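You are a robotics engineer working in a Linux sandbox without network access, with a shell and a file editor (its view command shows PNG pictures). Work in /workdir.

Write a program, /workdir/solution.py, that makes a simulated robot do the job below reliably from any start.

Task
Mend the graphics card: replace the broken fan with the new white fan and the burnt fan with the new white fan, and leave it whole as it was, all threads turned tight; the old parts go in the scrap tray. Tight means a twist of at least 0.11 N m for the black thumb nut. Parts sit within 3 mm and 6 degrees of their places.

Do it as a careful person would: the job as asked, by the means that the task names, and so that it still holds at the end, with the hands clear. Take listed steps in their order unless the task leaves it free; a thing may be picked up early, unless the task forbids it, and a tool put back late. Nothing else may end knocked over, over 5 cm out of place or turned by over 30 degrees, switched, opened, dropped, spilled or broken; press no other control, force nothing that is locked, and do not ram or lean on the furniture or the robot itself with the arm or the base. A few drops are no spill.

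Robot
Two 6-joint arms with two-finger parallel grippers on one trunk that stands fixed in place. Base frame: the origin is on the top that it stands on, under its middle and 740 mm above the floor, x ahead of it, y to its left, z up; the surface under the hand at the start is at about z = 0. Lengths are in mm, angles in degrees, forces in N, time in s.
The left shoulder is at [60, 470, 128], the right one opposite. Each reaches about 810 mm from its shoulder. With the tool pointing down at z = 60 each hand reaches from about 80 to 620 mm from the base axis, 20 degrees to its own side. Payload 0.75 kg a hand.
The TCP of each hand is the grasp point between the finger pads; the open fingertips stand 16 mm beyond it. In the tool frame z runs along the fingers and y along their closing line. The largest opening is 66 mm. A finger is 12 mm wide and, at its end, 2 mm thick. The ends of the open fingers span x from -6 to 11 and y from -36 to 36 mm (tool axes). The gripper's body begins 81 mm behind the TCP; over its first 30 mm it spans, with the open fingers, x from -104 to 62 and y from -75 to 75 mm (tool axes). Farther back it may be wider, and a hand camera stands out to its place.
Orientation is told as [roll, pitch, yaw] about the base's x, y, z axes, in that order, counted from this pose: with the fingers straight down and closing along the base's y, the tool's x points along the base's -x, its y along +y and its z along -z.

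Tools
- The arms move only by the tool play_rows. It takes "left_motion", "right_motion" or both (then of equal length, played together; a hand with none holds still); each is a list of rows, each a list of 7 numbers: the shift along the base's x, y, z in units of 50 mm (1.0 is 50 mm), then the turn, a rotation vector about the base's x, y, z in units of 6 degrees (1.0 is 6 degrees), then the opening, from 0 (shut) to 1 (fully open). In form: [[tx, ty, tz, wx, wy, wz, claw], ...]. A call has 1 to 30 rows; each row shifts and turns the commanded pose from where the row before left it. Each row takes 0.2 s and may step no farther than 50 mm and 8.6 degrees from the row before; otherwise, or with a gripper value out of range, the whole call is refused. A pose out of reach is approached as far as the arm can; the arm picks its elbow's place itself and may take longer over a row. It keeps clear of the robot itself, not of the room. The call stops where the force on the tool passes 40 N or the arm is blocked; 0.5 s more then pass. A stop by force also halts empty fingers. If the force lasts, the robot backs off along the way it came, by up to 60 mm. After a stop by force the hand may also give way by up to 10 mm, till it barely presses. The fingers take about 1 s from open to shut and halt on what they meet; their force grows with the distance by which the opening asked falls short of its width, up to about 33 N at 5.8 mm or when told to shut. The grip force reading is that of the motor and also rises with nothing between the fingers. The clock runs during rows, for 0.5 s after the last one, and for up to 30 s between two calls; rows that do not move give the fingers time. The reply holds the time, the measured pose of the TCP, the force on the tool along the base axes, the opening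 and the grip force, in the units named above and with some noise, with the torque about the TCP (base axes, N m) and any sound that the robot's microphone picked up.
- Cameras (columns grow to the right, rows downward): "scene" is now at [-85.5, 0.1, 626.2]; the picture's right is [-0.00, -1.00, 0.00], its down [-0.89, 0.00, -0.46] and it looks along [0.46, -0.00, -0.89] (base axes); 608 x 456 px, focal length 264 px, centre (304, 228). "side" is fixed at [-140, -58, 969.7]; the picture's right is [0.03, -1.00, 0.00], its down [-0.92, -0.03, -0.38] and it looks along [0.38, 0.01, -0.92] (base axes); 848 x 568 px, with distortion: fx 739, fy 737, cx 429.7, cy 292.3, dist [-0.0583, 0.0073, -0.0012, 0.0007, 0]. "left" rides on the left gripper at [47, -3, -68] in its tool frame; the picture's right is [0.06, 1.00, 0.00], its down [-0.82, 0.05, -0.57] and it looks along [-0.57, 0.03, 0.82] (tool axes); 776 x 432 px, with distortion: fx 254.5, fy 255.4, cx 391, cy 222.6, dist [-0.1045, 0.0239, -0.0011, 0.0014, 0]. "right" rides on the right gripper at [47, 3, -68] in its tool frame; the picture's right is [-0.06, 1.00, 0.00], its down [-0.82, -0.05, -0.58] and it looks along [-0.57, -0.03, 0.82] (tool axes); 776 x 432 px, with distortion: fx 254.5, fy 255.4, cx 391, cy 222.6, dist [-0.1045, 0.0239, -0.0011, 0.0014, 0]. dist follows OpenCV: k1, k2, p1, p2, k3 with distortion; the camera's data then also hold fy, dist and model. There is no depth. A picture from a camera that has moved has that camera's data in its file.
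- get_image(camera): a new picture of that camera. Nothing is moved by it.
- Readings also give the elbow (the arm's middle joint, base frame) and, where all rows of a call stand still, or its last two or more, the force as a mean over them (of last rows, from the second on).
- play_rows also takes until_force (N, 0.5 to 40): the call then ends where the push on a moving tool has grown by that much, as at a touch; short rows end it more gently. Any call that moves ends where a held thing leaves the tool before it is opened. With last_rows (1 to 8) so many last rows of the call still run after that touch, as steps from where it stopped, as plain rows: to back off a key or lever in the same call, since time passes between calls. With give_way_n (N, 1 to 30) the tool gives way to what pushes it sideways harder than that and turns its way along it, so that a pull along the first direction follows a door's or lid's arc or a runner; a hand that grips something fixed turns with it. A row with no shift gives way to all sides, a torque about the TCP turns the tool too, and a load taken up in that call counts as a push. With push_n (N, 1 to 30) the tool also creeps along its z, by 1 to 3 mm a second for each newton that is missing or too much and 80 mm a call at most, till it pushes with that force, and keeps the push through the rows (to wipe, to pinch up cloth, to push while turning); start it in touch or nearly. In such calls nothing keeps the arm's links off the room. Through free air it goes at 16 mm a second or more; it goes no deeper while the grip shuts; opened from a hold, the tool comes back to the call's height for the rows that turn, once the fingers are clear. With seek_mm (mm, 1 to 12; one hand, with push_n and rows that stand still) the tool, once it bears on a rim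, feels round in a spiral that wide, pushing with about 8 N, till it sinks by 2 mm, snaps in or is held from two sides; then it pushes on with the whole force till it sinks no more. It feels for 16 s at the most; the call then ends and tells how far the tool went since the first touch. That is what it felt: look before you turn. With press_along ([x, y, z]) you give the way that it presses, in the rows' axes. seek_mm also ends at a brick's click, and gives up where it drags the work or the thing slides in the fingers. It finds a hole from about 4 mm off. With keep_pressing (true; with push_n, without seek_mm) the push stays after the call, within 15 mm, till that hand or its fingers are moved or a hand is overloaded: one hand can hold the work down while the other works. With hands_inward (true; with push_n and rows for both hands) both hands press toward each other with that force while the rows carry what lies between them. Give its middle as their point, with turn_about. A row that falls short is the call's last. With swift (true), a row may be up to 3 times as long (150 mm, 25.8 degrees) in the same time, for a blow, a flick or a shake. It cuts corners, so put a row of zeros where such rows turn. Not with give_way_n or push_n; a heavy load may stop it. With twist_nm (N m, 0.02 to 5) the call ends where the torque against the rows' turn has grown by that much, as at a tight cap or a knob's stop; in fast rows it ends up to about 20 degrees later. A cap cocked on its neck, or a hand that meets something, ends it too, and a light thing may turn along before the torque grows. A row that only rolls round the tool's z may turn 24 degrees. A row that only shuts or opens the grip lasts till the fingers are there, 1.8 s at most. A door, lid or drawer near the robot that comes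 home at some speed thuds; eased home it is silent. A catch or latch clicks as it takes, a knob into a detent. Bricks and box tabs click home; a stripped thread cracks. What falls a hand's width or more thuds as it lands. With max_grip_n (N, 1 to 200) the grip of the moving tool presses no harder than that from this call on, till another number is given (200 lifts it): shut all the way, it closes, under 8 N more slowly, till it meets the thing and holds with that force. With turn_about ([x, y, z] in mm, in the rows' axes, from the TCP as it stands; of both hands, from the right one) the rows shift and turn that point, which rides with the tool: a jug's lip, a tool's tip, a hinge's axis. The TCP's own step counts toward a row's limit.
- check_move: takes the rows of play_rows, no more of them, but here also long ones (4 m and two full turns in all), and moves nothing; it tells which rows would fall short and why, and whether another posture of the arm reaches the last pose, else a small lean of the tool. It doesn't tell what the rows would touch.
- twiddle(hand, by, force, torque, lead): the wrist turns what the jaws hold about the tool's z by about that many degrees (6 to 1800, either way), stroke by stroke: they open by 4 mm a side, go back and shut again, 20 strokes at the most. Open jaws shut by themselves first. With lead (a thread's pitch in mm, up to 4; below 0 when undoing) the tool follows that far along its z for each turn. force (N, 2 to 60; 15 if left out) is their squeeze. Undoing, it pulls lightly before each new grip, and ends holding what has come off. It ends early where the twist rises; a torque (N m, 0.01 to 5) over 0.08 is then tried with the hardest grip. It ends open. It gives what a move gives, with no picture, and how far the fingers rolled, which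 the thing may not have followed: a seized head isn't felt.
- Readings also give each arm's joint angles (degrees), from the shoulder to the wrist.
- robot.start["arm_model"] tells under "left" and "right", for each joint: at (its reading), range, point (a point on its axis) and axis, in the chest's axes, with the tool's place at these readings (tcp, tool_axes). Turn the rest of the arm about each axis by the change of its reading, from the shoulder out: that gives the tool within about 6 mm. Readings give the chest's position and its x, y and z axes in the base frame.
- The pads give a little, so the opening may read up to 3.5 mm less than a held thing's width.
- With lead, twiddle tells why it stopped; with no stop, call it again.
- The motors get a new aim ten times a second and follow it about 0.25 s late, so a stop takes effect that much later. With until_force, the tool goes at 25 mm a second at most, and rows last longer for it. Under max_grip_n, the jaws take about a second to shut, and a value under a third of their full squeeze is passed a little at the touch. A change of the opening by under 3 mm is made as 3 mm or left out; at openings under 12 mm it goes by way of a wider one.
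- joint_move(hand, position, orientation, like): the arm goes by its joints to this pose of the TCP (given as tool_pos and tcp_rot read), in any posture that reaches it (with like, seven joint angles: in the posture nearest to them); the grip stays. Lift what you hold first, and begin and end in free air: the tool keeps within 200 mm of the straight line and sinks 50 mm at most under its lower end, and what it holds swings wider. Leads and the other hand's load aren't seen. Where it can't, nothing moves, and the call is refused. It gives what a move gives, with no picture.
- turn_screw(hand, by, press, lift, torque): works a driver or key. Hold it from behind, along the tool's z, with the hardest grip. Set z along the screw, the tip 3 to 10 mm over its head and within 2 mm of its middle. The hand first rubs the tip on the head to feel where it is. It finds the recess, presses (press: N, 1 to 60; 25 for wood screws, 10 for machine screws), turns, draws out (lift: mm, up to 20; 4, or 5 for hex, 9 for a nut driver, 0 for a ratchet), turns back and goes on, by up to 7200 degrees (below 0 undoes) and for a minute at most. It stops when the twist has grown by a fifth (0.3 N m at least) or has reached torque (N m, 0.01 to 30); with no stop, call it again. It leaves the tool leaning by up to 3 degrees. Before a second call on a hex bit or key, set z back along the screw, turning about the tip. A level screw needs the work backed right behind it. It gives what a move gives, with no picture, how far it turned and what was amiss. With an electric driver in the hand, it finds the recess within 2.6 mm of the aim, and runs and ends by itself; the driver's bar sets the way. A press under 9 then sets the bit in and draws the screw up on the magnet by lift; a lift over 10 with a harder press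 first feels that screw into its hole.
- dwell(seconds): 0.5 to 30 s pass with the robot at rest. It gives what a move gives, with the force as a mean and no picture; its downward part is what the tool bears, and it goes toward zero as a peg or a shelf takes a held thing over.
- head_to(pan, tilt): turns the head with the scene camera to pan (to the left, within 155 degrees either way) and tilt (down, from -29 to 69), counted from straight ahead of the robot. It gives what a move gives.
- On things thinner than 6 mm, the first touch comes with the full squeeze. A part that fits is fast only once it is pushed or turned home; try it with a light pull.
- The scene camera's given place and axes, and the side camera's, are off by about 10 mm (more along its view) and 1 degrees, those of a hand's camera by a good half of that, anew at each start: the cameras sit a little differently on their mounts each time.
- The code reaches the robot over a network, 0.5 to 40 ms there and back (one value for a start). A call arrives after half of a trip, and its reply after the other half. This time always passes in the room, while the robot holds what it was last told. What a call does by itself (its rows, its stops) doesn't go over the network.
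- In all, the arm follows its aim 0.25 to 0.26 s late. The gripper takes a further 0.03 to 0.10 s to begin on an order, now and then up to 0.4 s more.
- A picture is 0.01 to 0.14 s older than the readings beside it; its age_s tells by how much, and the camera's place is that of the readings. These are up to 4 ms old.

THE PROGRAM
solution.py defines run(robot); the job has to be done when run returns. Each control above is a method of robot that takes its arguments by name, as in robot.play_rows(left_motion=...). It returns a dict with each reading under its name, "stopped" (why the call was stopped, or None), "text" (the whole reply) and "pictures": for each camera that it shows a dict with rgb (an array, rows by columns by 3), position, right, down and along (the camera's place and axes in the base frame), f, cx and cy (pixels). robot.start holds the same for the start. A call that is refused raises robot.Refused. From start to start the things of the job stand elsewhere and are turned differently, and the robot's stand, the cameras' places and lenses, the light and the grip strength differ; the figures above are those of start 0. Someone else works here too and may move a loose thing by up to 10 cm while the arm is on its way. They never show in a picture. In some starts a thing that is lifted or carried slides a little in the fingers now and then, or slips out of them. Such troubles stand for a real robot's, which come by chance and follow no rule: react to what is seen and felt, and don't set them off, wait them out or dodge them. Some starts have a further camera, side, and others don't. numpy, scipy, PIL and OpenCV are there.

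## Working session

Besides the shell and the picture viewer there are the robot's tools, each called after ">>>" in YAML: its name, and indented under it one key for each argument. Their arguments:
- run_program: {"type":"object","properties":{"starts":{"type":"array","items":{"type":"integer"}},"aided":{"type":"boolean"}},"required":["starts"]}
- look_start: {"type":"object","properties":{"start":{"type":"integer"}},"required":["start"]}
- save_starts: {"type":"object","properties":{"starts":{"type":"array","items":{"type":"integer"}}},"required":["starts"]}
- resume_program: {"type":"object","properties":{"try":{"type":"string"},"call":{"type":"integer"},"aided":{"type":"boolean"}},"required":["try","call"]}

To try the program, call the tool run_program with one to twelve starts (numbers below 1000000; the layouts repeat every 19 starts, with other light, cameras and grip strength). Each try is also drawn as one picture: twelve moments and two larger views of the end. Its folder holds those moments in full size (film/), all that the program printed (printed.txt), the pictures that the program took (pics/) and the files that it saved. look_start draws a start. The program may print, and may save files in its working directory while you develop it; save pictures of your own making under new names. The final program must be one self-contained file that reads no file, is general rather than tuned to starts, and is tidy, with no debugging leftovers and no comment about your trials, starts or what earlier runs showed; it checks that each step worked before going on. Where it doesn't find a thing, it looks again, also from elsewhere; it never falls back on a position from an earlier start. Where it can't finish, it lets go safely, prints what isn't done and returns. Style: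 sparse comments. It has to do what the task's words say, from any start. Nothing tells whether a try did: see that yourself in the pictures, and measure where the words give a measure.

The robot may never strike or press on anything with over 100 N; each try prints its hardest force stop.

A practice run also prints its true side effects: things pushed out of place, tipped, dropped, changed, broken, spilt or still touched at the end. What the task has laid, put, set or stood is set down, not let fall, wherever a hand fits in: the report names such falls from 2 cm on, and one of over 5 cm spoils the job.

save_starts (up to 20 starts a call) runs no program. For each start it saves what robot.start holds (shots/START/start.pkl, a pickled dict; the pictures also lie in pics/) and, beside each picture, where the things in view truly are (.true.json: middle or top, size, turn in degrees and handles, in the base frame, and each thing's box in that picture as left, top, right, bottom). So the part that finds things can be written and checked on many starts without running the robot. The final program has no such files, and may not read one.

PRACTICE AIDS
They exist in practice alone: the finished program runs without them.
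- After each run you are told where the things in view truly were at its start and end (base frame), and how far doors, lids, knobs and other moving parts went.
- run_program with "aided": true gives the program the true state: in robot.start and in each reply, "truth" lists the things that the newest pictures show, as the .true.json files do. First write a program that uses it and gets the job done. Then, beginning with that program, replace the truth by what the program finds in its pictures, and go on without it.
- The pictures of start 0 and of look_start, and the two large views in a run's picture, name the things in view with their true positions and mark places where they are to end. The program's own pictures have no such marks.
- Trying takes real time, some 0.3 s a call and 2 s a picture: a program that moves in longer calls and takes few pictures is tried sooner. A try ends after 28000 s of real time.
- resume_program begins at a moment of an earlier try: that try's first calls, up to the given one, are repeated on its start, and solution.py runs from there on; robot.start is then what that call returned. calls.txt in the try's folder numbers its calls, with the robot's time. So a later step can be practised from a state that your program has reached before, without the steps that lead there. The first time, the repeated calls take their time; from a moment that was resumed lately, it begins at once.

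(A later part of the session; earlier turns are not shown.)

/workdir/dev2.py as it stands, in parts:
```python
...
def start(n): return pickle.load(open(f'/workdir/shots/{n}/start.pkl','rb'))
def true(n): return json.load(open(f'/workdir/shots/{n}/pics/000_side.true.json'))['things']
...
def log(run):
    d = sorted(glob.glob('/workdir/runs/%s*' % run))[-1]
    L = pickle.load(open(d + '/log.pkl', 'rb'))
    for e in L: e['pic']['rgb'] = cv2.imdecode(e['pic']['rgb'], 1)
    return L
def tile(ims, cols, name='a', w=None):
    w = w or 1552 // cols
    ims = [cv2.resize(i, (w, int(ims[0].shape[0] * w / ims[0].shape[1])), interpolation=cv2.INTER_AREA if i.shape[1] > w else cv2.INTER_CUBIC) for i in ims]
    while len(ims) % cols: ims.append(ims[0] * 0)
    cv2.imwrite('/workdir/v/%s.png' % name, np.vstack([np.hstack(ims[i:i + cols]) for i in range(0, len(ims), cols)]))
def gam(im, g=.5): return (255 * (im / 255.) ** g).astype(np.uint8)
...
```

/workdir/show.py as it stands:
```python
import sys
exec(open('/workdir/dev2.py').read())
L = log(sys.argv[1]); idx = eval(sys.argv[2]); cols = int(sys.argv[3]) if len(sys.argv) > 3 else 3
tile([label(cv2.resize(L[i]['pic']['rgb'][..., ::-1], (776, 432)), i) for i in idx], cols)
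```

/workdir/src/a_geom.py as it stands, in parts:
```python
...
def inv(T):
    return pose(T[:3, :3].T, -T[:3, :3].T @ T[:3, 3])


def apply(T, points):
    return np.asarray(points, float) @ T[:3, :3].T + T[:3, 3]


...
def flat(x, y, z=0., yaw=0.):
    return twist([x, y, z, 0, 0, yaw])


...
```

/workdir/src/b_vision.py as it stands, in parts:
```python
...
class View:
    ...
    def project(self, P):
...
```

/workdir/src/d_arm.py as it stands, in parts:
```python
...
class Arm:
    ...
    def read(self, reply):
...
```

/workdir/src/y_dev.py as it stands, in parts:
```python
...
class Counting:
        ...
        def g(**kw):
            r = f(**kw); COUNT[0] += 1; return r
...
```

>>> run_program:
  starts: [0]
  aided: true

```text
start 0: the program ran to its end; ended at 822 s after 558 calls; force stops 0; side effects: vga shroud is still touched; picture: runs/018_start0/film.png
truly, at the start (base frame, mm): clamped graphics card middle [241.0, -37.0, 36.0], turned -85.0 degrees; white fan middle [219.0, 310.0, 10.0], turned -85.0 degrees; white fan middle [241.0, -37.0, 54.0], turned -85.0 degrees; white fan middle [239.0, 243.0, 10.0], turned -173.0 degrees; red shroud middle [241.0, -37.0, 59.0], turned -85.0 degrees; black thumb nut middle [232.0, 62.0, 72.0], turned -85.0 degrees; black thumb nut middle [250.0, -135.0, 72.0], turned -85.0 degrees; broken fan middle [236.0, 21.0, 54.0], turned -85.0 degrees; burnt fan middle [246.0, -95.0, 54.0], turned -85.0 degrees; vga scrap top [248.0, -337.0, 4.0], turned -79.0 degrees; graphics card leaflet middle [475.0, -76.0, 133.0], turned -89.0 degrees; scrap tray middle [248.0, -337.0, 14.0], turned -79.0 degrees; spares tray middle [223.0, 268.0, 6.0], turned -85.0 degrees
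truly, at the end (base frame, mm): clamped graphics card middle [241.0, -37.0, 36.0], turned -85.0 degrees; white fan middle [236.0, 21.0, 54.0], turned -85.0 degrees; white fan middle [241.0, -37.0, 54.0], turned -85.0 degrees; white fan middle [247.0, -95.0, 54.0], turned -85.0 degrees; red shroud middle [295.0, -444.0, 222.0], turned 171.0 degrees; black thumb nut middle [112.0, 96.0, 9.0], turned -15.0 degrees; black thumb nut middle [32.0, -145.0, 9.0], turned 25.0 degrees; broken fan middle [241.0, -286.0, 10.0], turned -80.0 degrees; burnt fan middle [255.0, -364.0, 10.0], turned -79.0 degrees; vga scrap top [249.0, -337.0, 4.0], turned -79.0 degrees; scrap tray middle [249.0, -337.0, 14.0], turned -79.0 degrees; yellow cloth middle [293.0, -687.0, 18.0], its own corners [[178.0, -702.0, 2.0], [280.0, -682.0, 1.0], [345.0, -609.0, 6.0], [255.0, -739.0, 2.0]], 22% lying open; graphics card leaflet middle [455.0, -24.0, 133.0], turned -90.0 degrees
 NOT SEEN graphics card []
   NOT SEEN graphics card []
put_on_shroud: the graphics card is not to be seen
STEP put_on_shroud t 491.4 636.2
   call 454
   TEXT 640.0 the right upper arm leant on something, up to 6 N
   TEXT 641.6 the right upper arm leant on something, up to 7 N
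   NOT SEEN graphics card []
   TEXT 647.2 the right upper arm leant on something, up to 5 N
   NOT SEEN graphics card []
   NOT SEEN graphics card []
   NOT SEEN graphics card []
   NOT SEEN graphics card []
   NOT SEEN graphics card []
   NOT SEEN graphics card []
put_on_shroud: the graphics card is not to be seen
STEP put_on_shroud t 491.4 725.9
   call 494
   NOT SEEN graphics card []
   NOT SEEN graphics card []
   NOT SEEN graphics card []
   NOT SEEN graphics card []
   NOT SEEN graphics card []
   NOT SEEN graphics card []
   NOT SEEN graphics card []
put_on_shroud: the graphics card is not to be seen
STEP put_on_shroud t 491.4 752.0
   call 527
   NOT SEEN shroud [(np.float32(0.06), array([20., 40., 24.]))]
   NOT SEEN shroud [(np.float32(0.07), array([24., 40., 24.]))]
   NOT SEEN shroud [(np.float32(0.07), array([22., 40., 24.]))]
   NOT SEEN shroud [(np.float32(0.07), array([24., 40., 24.]))]
   NOT SEEN shroud [(np.float32(0.07), array([20., 40., 24.]))]
   NOT SEEN shroud [(np.float32(0.08), array([24., 40., 24.]))]
   NOT SEEN shroud [(np.float32(0.07), array([22., 40., 24.]))]
put_on_shroud: the shroud is not to be seen
Traceback (most recent call last):
  File "solution.py", line 836, in attempt
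    return step(*args)
  File "solution.py", line 1188, in put_on_shroud
    self.come_over(arm, shroud, yaw)
    ~~~~~~~~~~~~~~^^^^^^^^^^^^^^^^^^
  File "solution.py", line 1000, in come_over
    self.sight(arm, part, flat(0, 0, 0, yaw) @ down([10, 0, 115]), 1)
    ~~~~~~~~~~^^^^^^^^^^^^^^^^^^^^^^^^^^^^^^^^^^^^^^^^^^^^^^^^^^^^^^^
  File "solution.py", line 896, in sight
    raise Trouble(f'the {thing.name} is not to be seen')
<run_path>.Trouble: the shroud is not to be seen

During handling of the above exception, another exception occurred:

Traceback (most recent call last):
  File "solution.py", line 1333, in run
    else: _run(robot)
          ~~~~^^^^^^^
  File "solution.py", line 1281, in run
    Job(robot).mend()
    ~~~~~~~~~~~~~~~^^
  File "solution.py", line 1274, in mend
    self.attempt(self.put_on_shroud)
    ~~~~~~~~~~~~^^^^^^^^^^^^^^^^^^^^
  File "solution.py", line 843, in attempt
    raise Trouble(trouble)
<run_path>.Trouble: the shroud is not to be seen
```

```bash
cd /workdir && cut -c1-215 runs/018_start0/printed.txt | grep -v '^   settle\|^   call' | head -170
```

```text
STEP wake t 0.0 0.0
   mount left [-0.24 -3.26 -4.6   0.05 -0.42 -0.63] 0.984375
STEP wake t 4.9 0.0
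   mount right [ 0.32  2.13  3.16 -0.29 -0.06  0.02] 0.9921875
STEP survey t 4.9 8.8
STEP study_card t 4.9 8.8
   look #3 right graphics card s=0.91 [-14.   8.  -2.] 169 1.00 off [ 0.08  0.33  0.19 -0.72  1.47 -0.01] m [-0.01 -0.   -0.   -0.    0.03] T [237.71 -38.03  -0.   -87.82   0.  ]
   look #4 right graphics card s=0.86 [ 0. -4.  0.] 106 1.00 off [ 0.   -0.02  0.58 -0.67  1.68 -2.14] m [-0.02 -0.    0.   -0.01  0.03] T [235.17 -40.34   0.   -85.74   0.  ]
   look #5 right graphics card s=0.91 [2. 2. 0.] 193 1.00 off [-0.   -0.2   0.76 -0.53  1.55 -2.51] m [-0.02 -0.    0.    0.    0.03] T [235.56 -40.68   0.   -85.4    0.  ]
   look #6 right graphics card s=0.91 [0. 0. 0.] 182 0.99 off [-0.03 -0.16  0.69 -0.98  1.32 -2.74] m [-0.04 -0.    0.   -0.22  0.08] T [237.32 -40.23   0.   -85.08   0.  ]
   look #7 right graphics card s=0.94 [0. 0. 0.] 184 0.99 off [ 0.07 -0.12  0.64 -0.85  1.52 -2.7 ] m [-0.04  0.02  0.   -0.11  0.07] T [235.68 -40.26   0.   -85.04   0.  ]
   look #8 right graphics card s=0.91 [2. 0. 0.] 184 1.00 off [ 0.05 -0.08  0.61 -0.77  1.5  -2.73] m [-0.08  0.02  0.   -0.11  0.03] T [235.98 -40.2    0.   -85.04   0.  ]
   hubs {-58: array([245.02, 224.71, 180.72], dtype=float32), 0: array([254.74, 252.89, 243.88], dtype=float32), 58: array([130.58,  84.79,  58.36], dtype=float32)} -58 58
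STEP study_card t 4.9 30.0
   look #9 left graphics card s=0.88 [-12.   8.   0.] 155 1.00 off [-0.05  0.27 -0.03  0.5  -1.78  0.05] m [ 0.01 -0.    0.    0.   -0.04] T [244.52 -38.86   0.   -84.42   0.  ]
   look #10 left graphics card s=0.82 [-2.  0.  0.] 106 1.00 off [-0.    0.05  0.09  0.37 -1.67 -0.56] m [-0.    0.    0.01  0.05 -0.03] T [244.68 -37.77   0.   -84.99   0.  ]
   look #11 left graphics card s=0.86 [-2.  0.  0.] 195 1.00 off [ 0.06  0.62 -0.81  0.58 -0.95 -0.22] m [ 0.    0.    0.01  0.08 -0.04] T [243.73 -38.48   0.   -84.69   0.  ]
   look #12 left graphics card s=0.90 [0. 0. 0.] 181 0.95 off [ 0.17  0.5  -0.82  0.19 -0.88 -0.36] m [ 0.18 -0.04  0.01  0.24 -0.07] T [243.58 -38.03   0.   -84.81   0.  ]
   look #13 left graphics card s=0.93 [0. 0. 0.] 190 0.99 off [ 0.15  0.53 -0.81  0.27 -0.84 -0.36] m [ 0.28 -0.03  0.01  0.22 -0.04] T [243.54 -38.09   0.   -84.82   0.  ]
   look #14 left graphics card s=0.89 [-2.  0.  0.] 198 1.00 off [ 0.11  0.56 -0.82  0.36 -0.9  -0.39] m [ 0.16 -0.03  0.    0.2  -0.03] T [243.65 -37.98   0.   -84.89   0.  ]
   hubs {-58: array([209.88, 181.64, 139.71], dtype=float32), 0: array([221.71, 206.99, 194.63], dtype=float32), 58: array([112.38,  72.96,  54.01], dtype=float32)} -58 58
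STEP choose_spots t 53.8 33.7
   spot shroud right 45.18062652299113 [ 112. -168.] -89.99999999999999
   spot thumb nut left 47.0 [116.  96.] -89.99999999999999
   spot thumb nut right 47.0 [  28. -148.] -89.99999999999999
STEP take_off_nut -99 t 53.8 33.7
   look #15 left graphics card s=0.91 [0. 0. 0.] 193 1.00 off [ 0.09  0.56 -0.72  0.4  -0.92 -0.4 ] m [ 0.17 -0.03  0.01  0.2  -0.04] T [243.57 -37.84   0.   -84.9    0.  ]
   look #16 left graphics card s=0.84 [-2.  0.  0.] 192 0.99 off [ 0.11  0.62 -0.89  0.41 -0.87 -0.4 ] m [ 0.15 -0.03  0.01  0.21 -0.02] T [243.54 -38.06   0.   -84.9    0.  ]
   inspect thumb nut [ 1.33 -0.13 -1.61  0.01  0.12  0.  ] 19 0.95
   put thumb nut [-0.39  0.32  1.15 -0.4  -0.11  0.23]
STEP take_off_nut 99 t 178.2 33.7
   look #18 right graphics card s=0.93 [ 2. -8.  0.] 200 1.00 off [ 0.05 -0.08  0.6  -0.76  1.5  -2.73] m [-0.08  0.02  0.   -0.11  0.03] T [236.02 -39.9    0.   -85.09   0.  ]
   look #19 right graphics card s=0.91 [0. 0. 0.] 200 1.00 off [ 0.05 -0.04  0.56 -0.78  1.51 -2.74] m [-0.08  0.02  0.   -0.11  0.03] T [236.05 -39.87   0.   -85.09   0.  ]
   inspect thumb nut [ 0.54 -0.01 -0.75 -0.    0.03  0.  ] 18 0.9
   put thumb nut [-0.   -1.33  1.59  0.06  0.11 -0.37]
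STEP take_off_shroud t 182.0 307.8
   look #21 right graphics card s=0.90 [0. 0. 0.] 137 0.95 off [ 0.05 -0.06  0.6  -0.78  1.6  -2.74] m [-0.08  0.02  0.01 -0.11  0.03] T [235.88 -40.15  -0.   -85.07   0.  ]
   look #22 right graphics card s=0.90 [2. 0. 0.] 143 1.00 off [ 0.03 -0.04  0.56 -0.74  1.61 -2.73] m [-0.08  0.02  0.01 -0.11  0.04] T [235.73 -40.17  -0.   -85.08   0.  ]
   inspect shroud [-0.59  0.01 -0.4   0.15 -0.13 -0.13] 125 1.0
   put shroud [-1.18  1.77  0.08  0.7   0.12 -0.38]
STEP scrap_fan -58 t 182.0 331.9
   plan right 0 -38
   look #24 right graphics card s=0.95 [-0.8  0.   0. ] 114 0.98 off [ 0.03 -0.07  0.51 -0.75  1.68 -2.74] m [-0.08  0.02  0.01 -0.11  0.04] T [235.85 -39.58  -0.   -85.13   0.  ]
   look #25 right graphics card s=0.93 [0. 0. 0.] 62 0.82 off [ 0.   -0.09  0.54 -0.76  1.72 -2.75] m [-0.08  0.02  0.01 -0.11  0.04] T [235.75 -39.73  -0.   -85.11   0.  ]
   look #26 right scrap tray s=0.83 [-2.  0.  0.] 65 1.00 off [-0.02 -0.13  0.19 -0.87  1.75 -2.77] m [-0.08  0.03  0.01 -0.11  0.04] T [ 241.73 -326.39   -0.14  -79.86    0.01]
   inspect broken fan [-0.36 -0.   -0.29  0.05 -0.06 -0.  ] 29 0.72
   put broken fan [ 0.51  0.54  1.34  0.27 -0.   -0.29]
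STEP fit_fan -58 t 182.0 365.9
   look #29 left new fan s=0.89 [-18.2  -9.8 -39. ] 40 1.00 off [ 0.11  0.64 -0.8   0.41 -0.93 -0.38] m [ 0.15 -0.02  0.01  0.21 -0.02] T [ 223.02  307.94    4.68 -174.51    0.12]
   look #30 left new fan s=1.00 [0. 0. 0.] 40 1.00 off [ 0.13  0.62 -0.74  0.41 -0.95 -0.37] m [ 0.15 -0.02  0.01  0.2  -0.02] T [ 222.74  308.25    4.74 -174.52    0.23]
   phases [11.6  1.2 14.1 24.5]
   plan left 0 -84.51868733067518
   look #31 left new fan s=1.00 [-0.7  0.7  0. ] 40 1.00 off [ 0.13  0.61 -0.75  0.37 -0.94 -0.38] m [ 0.15 -0.02  0.01  0.2  -0.02] T [223.5  308.65   4.55 -84.42   0.22]
   look #32 left graphics card s=0.81 [-2.4  5.6  0. ] 60 1.00 off [ 0.19  0.39 -0.8   0.27 -0.88 -0.37] m [ 0.15 -0.02  0.01  0.2  -0.02] T [242.78 -38.03  -0.   -84.89   0.  ]
   look #33 left graphics card s=0.87 [0. 0. 0.] 44 1.00 off [ 0.24  0.48 -0.85  0.08 -0.82 -0.32] m [ 0.15 -0.02  0.01  0.2  -0.02] T [243.25 -37.58  -0.   -84.88   0.  ]
   inspect new fan [-0.03 -0.08  0.14 -0.   -0.28 -0.06] 38 0.95
   over [-1.09 -1.25  7.37 -2.04  1.61 -0.02]
   over [ 1.03  0.48  1.74 -1.64  1.71 -0.14]
   look #35 left graphics card s=0.98 [0.8 0.  0. ] 117 0.97 off [ 0.25  0.49 -0.84  0.07 -0.72 -0.33] m [ 0.15 -0.02  0.01  0.21 -0.02] T [243.26 -37.57  -0.   -85.04   0.  ]
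   look #36 left new fan s=0.98 [0. 0. 0.] 40 1.00 off [ 0.25  0.49 -0.84  0.05 -0.73 -0.33] m [ 0.15 -0.02  0.01  0.21 -0.02] T [238.49  20.05  48.14 -85.     0.3 ]
   fan miss [ 0.18  0.23  0.15 -0.28  0.11  0.04]
STEP scrap_fan 58 t 403.5 370.0
   plan right 0 38
   look #37 right graphics card s=0.90 [ 0.  -5.6  0. ] 112 0.97 off [-0.03  0.05  0.24 -0.9   2.05 -2.79] m [-0.08  0.03  0.01 -0.1   0.04] T [236.75 -40.32  -0.   -85.06   0.  ]
   look #38 right graphics card s=1.00 [0. 0. 0.] 156 0.97 off [-0.07 -0.01  0.38 -0.91  1.74 -2.76] m [-0.08  0.03  0.   -0.11  0.04] T [236.9  -39.95  -0.   -85.07   0.  ]
   look #39 right scrap tray s=0.82 [2. 4. 0.] 66 1.00 off [-0.09 -0.05  0.07 -0.84  1.67 -2.79] m [-0.08  0.03  0.   -0.1   0.04] T [ 242.91 -328.18   -0.27  -80.09    0.03]
   inspect burnt fan [-0.03 -0.03 -0.11 -0.05  0.02 -0.05] 31 0.78
   FORCE 432.4 [-9.3, -4.2, 22.2]
   put burnt fan [ 0.11  0.4   1.14 -0.09 -0.15  0.62]
STEP fit_fan 58 t 407.5 436.2
   look #42 left new fan s=0.88 [-19.6  -7.  -39. ] 40 1.00 off [ 0.26  0.49 -0.74  0.02 -0.84 -0.32] m [ 0.15 -0.02  0.01  0.21 -0.02] T [ 243.44  241.77    4.79 -173.19    0.3 ]
   look #43 left new fan s=1.00 [0. 0. 0.] 40 1.00 off [ 0.27  0.49 -0.73  0.01 -0.82 -0.32] m [ 0.15 -0.02  0.01  0.21 -0.02] T [ 243.39  241.83    4.78 -173.21    0.29]
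   phases [ 1.2 14.1 24.5 11.7]
   plan left -10 -173.20930065901348
   look #44 left new fan s=0.95 [0. 0. 0.] 40 1.00 off [ 0.27  0.46 -0.73  0.04 -0.86 -0.33] m [ 0.15 -0.02  0.01  0.21 -0.02] T [ 243.65  241.91    4.72 -173.19    0.22]
   look #45 left graphics card s=0.86 [-1.6  6.4  0. ] 74 1.00 off [ 0.27  0.45 -0.76  0.02 -0.97 -0.33] m [ 0.15 -0.02  0.01  0.21 -0.02] T [243.23 -38.21  -0.   -85.02   0.  ]
   look #46 left graphics card s=0.94 [0. 0. 0.] 54 1.00 off [ 0.28  0.4  -0.72  0.07 -0.98 -0.31] m [ 0.15 -0.02  0.01  0.21 -0.02] T [243.07 -38.03  -0.   -84.98   0.  ]
   inspect new fan [-0.25 -0.06  0.16  0.03 -0.24  0.06] 38 0.95
   over [-0.98 -0.53  6.43 -1.91  2.   -0.11]
   over [ 0.44  0.61  1.15 -1.42  1.71  0.05]
   look #48 left graphics card s=0.92 [0. 0. 0.] 55 0.98 off [ 0.28  0.38 -0.67  0.07 -0.88 -0.31] m [ 0.15 -0.02  0.01  0.21 -0.02] T [242.94 -37.46  -0.01 -85.     0.  ]
   look #49 left new fan s=0.97 [0.  0.7 0. ] 40 1.00 off [ 0.28  0.38 -0.67  0.07 -0.88 -0.3 ] m [ 0.15 -0.02  0.01  0.21 -0.02] T [248.52 -95.52  47.76 -84.91   0.13]
   fan miss [ 0.33  0.49 -0.23  0.05  0.12  0.09]
STEP put_on_shroud t 486.9 440.4
   look #50 right shroud s=0.92 [-4.  2.  0.] 148 0.99 off [-0.1   0.31  0.09 -0.75  1.6  -2.81] m [-0.08  0.03  0.   -0.1   0.04] T [ 112.15 -163.16    0.39  -90.44    0.02]
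   look #51 right shroud s=0.91 [2. 0. 0.] 141 1.00 off [-0.06  0.3   0.05 -0.74  1.67 -2.81] m [-0.08  0.03  0.   -0.11  0.04] T [ 111.94 -163.48    0.42  -90.47    0.06]
   look #52 right graphics card s=0.47 [ 1.6 -4.8  3. ] 28 0.93 off [-0.03  0.15  0.03 -0.89  1.68 -2.82] m [-0.08  0.03  0.01 -0.11  0.04] T [238.35 -37.38  -0.01 -85.23   0.  ]
   NOT SEEN graphics card [(np.float32(0.47), array([ 1.6, -4.8,  3. ]))]
   look #54 right graphics card s=0.47 [ 1.6 -4.8  3. ] 27 0.90 off [-0.03  0.18  0.03 -0.88  1.68 -2.82] m [-0.08  0.03  0.01 -0.11  0.04] T [238.26 -37.45  -0.01 -85.28   0.  ]
   NOT SEEN graphics card [(np.float32(0.47), array([ 1.6, -4.8,  3. ]))]
   NOT SEEN graphics card [(np.float32(0.01), array([ 34.4,  36.8, -25. ])), (np.float32(0.01), array([-39.2,  29.6, -16. ]))]
   NOT SEEN graphics card [(np.float32(0.27), array([ -4., -32., -23.]))]
   NOT SEEN graphics card [(np.float32(0.15), array([ 39.2, -13.6, -23. ]))]
   NOT SEEN graphics card [(np.float32(0.13), array([ 40. , -12.8, -23. ]))]
   TEXT 550.0 the right upper arm leant on something, up to 5 N
   NOT SEEN graphics card [(np.float32(0.08), array([-19.2,  21.6, -24. ]))]
put_on_shroud: the graphics card is not to be seen
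STEP put_on_shroud t 491.4 551.3
   NOT SEEN graphics card []
   NOT SEEN graphics card []
   NOT SEEN graphics card []
   NOT SEEN graphics card []
   NOT SEEN graphics card []
   NOT SEEN graphics card []
   NOT SEEN graphics card []
put_on_shroud: the graphics card is not to be seen
STEP put_on_shroud t 491.4 596.5
   NOT SEEN graphics card []
   NOT SEEN graphics card []
   NOT SEEN graphics card []
   NOT SEEN graphics card []
   NOT SEEN graphics card []
   NOT SEEN graphics card []
   NOT SEEN graphics card []
put_on_shroud: the graphics card is not to be seen
STEP put_on_shroud t 491.4 636.2
   TEXT 640.0 the right upper arm leant on something, up to 6 N
   TEXT 641.6 the right upper arm leant on something, up to 7 N
   NOT SEEN graphics card []
   TEXT 647.2 the right upper arm leant on something, up to 5 N
   NOT SEEN graphics card []
   NOT SEEN graphics card []
   NOT SEEN graphics card []
   NOT SEEN graphics card []
   NOT SEEN graphics card []
   NOT SEEN graphics card []
put_on_shroud: the graphics card is not to be seen
STEP put_on_shroud t 491.4 725.9
   NOT SEEN graphics card []
   NOT SEEN graphics card []
   NOT SEEN graphics card []
   NOT SEEN graphics card []
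   NOT SEEN graphics card []
   NOT SEEN graphics card []
   NOT SEEN graphics card []
put_on_shroud: the graphics card is not to be seen
STEP put_on_shroud t 491.4 752.0
   NOT SEEN shroud [(np.float32(0.06), array([20., 40., 24.]))]
   NOT SEEN shroud [(np.float32(0.07), array([24., 40., 24.]))]
   NOT SEEN shroud [(np.float32(0.07), array([22., 40., 24.]))]
   NOT SEEN shroud [(np.float32(0.07), array([24., 40., 24.]))]
   NOT SEEN shroud [(np.float32(0.07), array([20., 40., 24.]))]
   NOT SEEN shroud [(np.float32(0.08), array([24., 40., 24.]))]
   NOT SEEN shroud [(np.float32(0.07), array([22., 40., 24.]))]
put_on_shroud: the shroud is not to be seen
Traceback (most recent call last):
  File "solution.py", line 836, in attempt
    return step(*args)
  File "solution.py", line 1188, in put_on_shroud
    self.come_over(arm, shroud, yaw)
    ~~~~~~~~~~~~~~^^^^^^^^^^^^^^^^^^
  File "solution.py", line 1000, in come_over
    self.sight(arm, part, flat(0, 0, 0, yaw) @ down([10, 0, 115]), 1)
    ~~~~~~~~~~^^^^^^^^^^^^^^^^^^^^^^^^^^^^^^^^^^^^^^^^^^^^^^^^^^^^^^^
  File "solution.py", line 896, in sight
    raise Trouble(f'the {thing.name} is not to be seen')
<run_path>.Trouble: the shroud is not to be seen

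During handling of the above exception, another exception occurred:

Traceback (most recent call last):
  File "solution.py", line 1333, in run
    else: _run(robot)
          ~~~~^^^^^^^
  File "solution.py", line 1281, in run
    Job(robot).mend()
    ~~~~~~~~~~~~~~~^^
  File "solution.py", line 1274, in mend
    self.attempt(self.put_on_shroud)
    ~~~~~~~~~~~~^^^^^^^^^^^^^^^^^^^^
```

```bash
cd /workdir && python3 show.py 018 '[23,52,53,54,55,57]' && python3 - <<'EOF'
exec(open('/workdir/dev2.py').read())
ims=[]
L=log('018')
for i in (17,20):
    e=L[i]; v=View(e['pic']); X=inv(e['M'])@e['hold']
    c=v.project(apply(X,[0,0,9])).astype(int)
    im=v.rgb[c[1]-50:c[1]+45,c[0]-45:c[0]+45,::-1]
    ims.append(cv2.resize(np.clip((im-10)*4,0,255).astype(np.uint8),None,fx=6,fy=6,interpolation=cv2.INTER_CUBIC))
for i,p in ((50,[32,-145,9]),(51,[32,-145,9]),(32,[112,96,9]),(33,[112,96,9])):
    e=L[i]; v=View(e['pic']); X=inv(e['at']@e['M'])
    c=v.project(apply(X,p)).astype(int); print(c)
    im=v.rgb[max(c[1]-30,0):c[1]+30,max(c[0]-30,0):c[0]+30,::-1]
    if im.size: ims.append(cv2.resize(np.clip((im-10)*2.5,0,255).astype(np.uint8),(540,570),interpolation=cv2.INTER_CUBIC))
tile(ims,3,'b')
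EOF
```

```text
[503 137]
[559 192]
[ 277 -683]
[ 213 -498]
```

View /workdir/v/a.png

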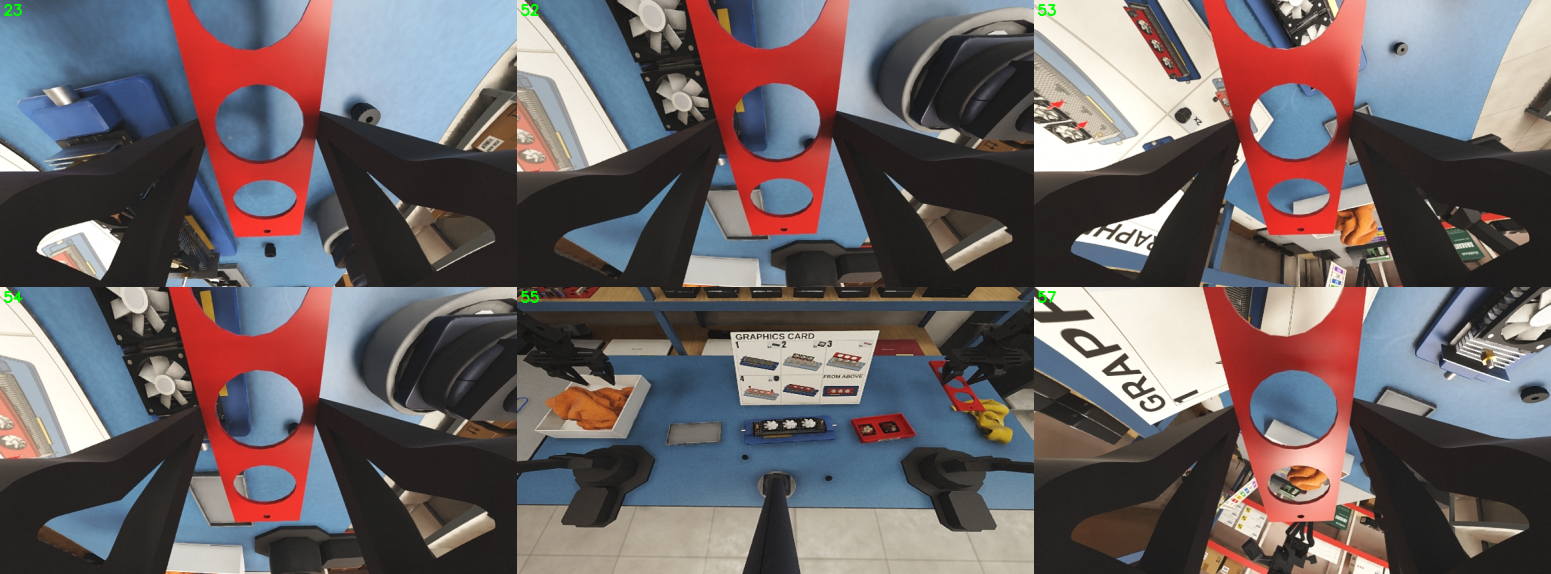

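View /workdir/v/b.png

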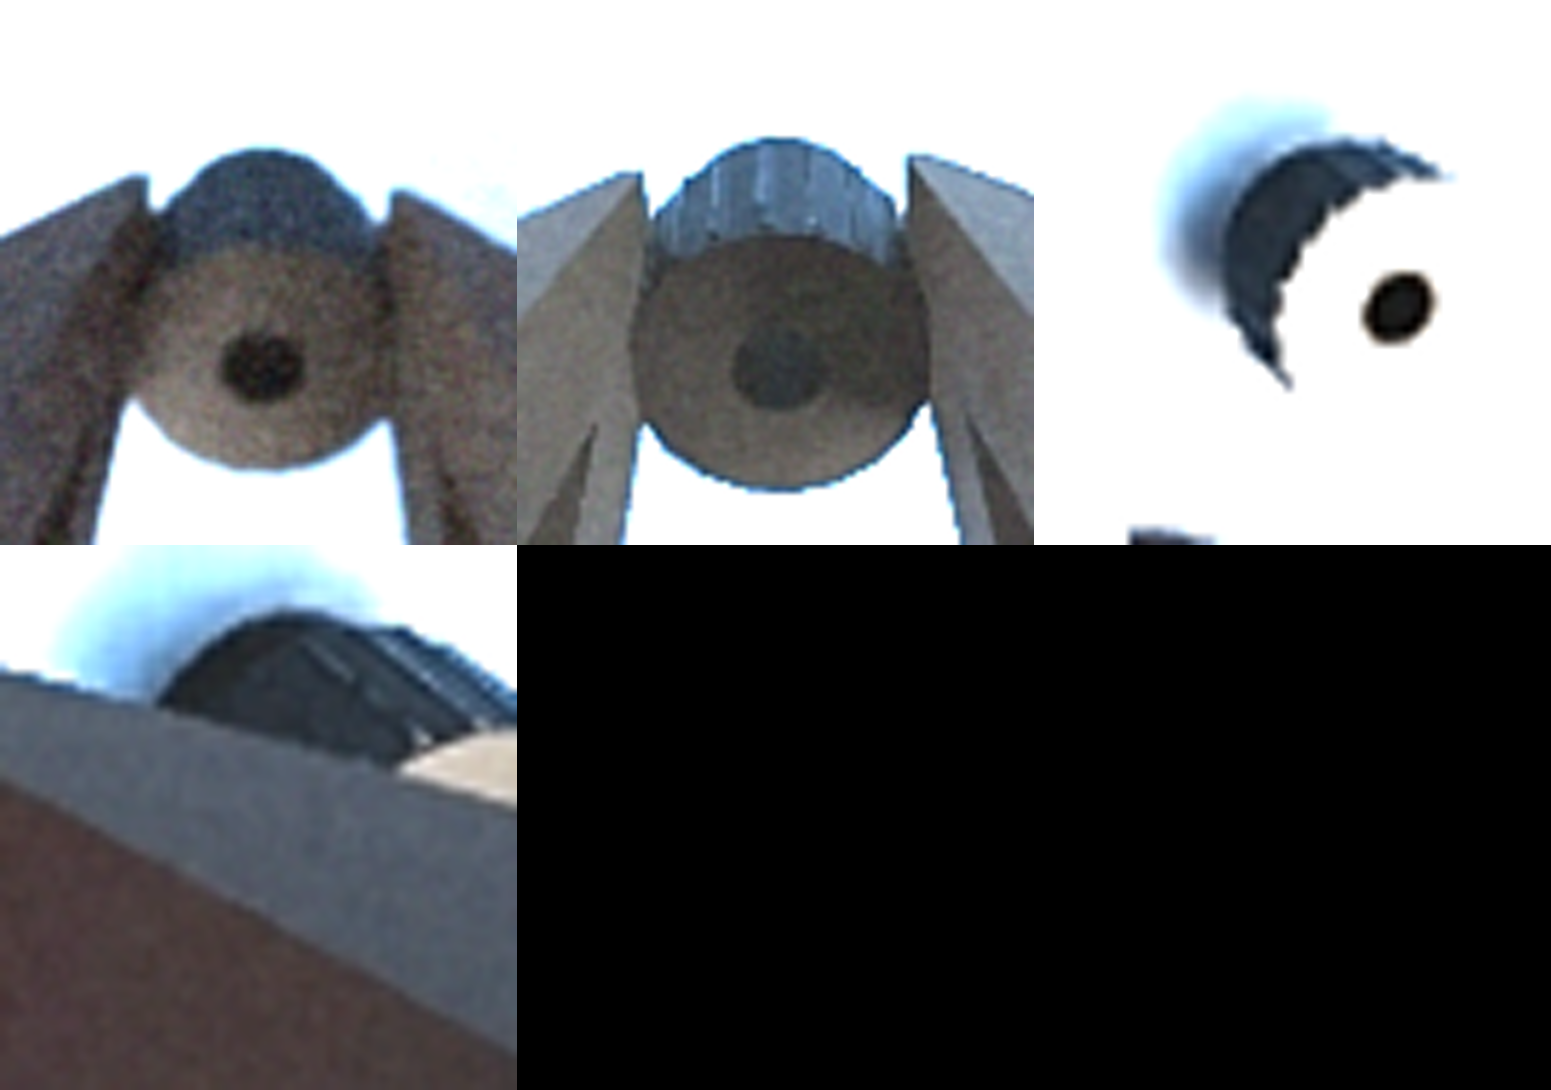

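```bash
cd /workdir && python3 - <<'EOF'
exec(open('/workdir/dev2.py').read())
for n in range(19):
    t=true(n); g=lambda k:[x for x in t if x['name']==k]
    c=g('clamped graphics card')[0]; C=flat(*c['centre'][:2],0,c['yaw'])
    if not g('graphics card leaflet'): print(n,'no leaflet'); continue
    l=g('graphics card leaflet')[0]; Lf=flat(*l['centre'][:2],0,l['yaw'])
    front=apply(inv(C)@Lf,np.linspace([-210,-96,0],[210,-96,0],50))
    m=abs(front[:,0])<150
    print(n,c['centre'][:2],'front Y over card',front[m,1].min().round(),'min x',apply(C,front)[:,0].min().round(), l['size'])
L=log('018')
tile([gam(L[i]['pic']['rgb'][...,::-1],.6) for i in (52,6,7,12)]+[cv2.resize(gam(start(0)['pictures']['side']['rgb'][...,::-1],.7),(776,432))],2)
EOF
```

```text
0 [241.0, -37.0] front Y over card 128.0 min x 375.0 [420.0, 193.0, 265.0]
1 [255.0, 57.0] front Y over card 116.0 min x 344.0 [420.0, 193.0, 265.0]
2 [220.0, 34.0] front Y over card 117.0 min x 352.0 [420.0, 193.0, 265.0]
3 [221.0, 21.0] front Y over card 99.0 min x 351.0 [420.0, 193.0, 265.0]
4 [138.0, -31.0] front Y over card 165.0 min x 286.0 [420.0, 193.0, 265.0]
5 [158.0, -24.0] front Y over card 115.0 min x 271.0 [420.0, 193.0, 265.0]
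6 no leaflet
7 [180.0, 147.0] front Y over card 131.0 min x 312.0 [420.0, 193.0, 265.0]
8 [223.0, 162.0] front Y over card 124.0 min x 350.0 [420.0, 193.0, 265.0]
9 [215.0, -56.0] front Y over card 165.0 min x 390.0 [420.0, 193.0, 265.0]
10 [170.0, 123.0] front Y over card 159.0 min x 344.0 [420.0, 193.0, 265.0]
11 [248.0, 30.0] front Y over card 96.0 min x 357.0 [420.0, 193.0, 265.0]
12 [158.0, 28.0] front Y over card 135.0 min x 271.0 [420.0, 193.0, 265.0]
13 [191.0, 23.0] front Y over card 138.0 min x 323.0 [420.0, 193.0, 265.0]
14 [170.0, -12.0] front Y over card 125.0 min x 315.0 [420.0, 193.0, 265.0]
15 [224.0, 25.0] front Y over card 120.0 min x 352.0 [420.0, 193.0, 265.0]
16 [241.0, -88.0] front Y over card 139.0 min x 378.0 [420.0, 193.0, 265.0]
17 [217.0, 50.0] front Y over card 95.0 min x 330.0 [420.0, 193.0, 265.0]
18 [269.0, -95.0] front Y over card 96.0 min x 364.0 [420.0, 193.0, 265.0]
```

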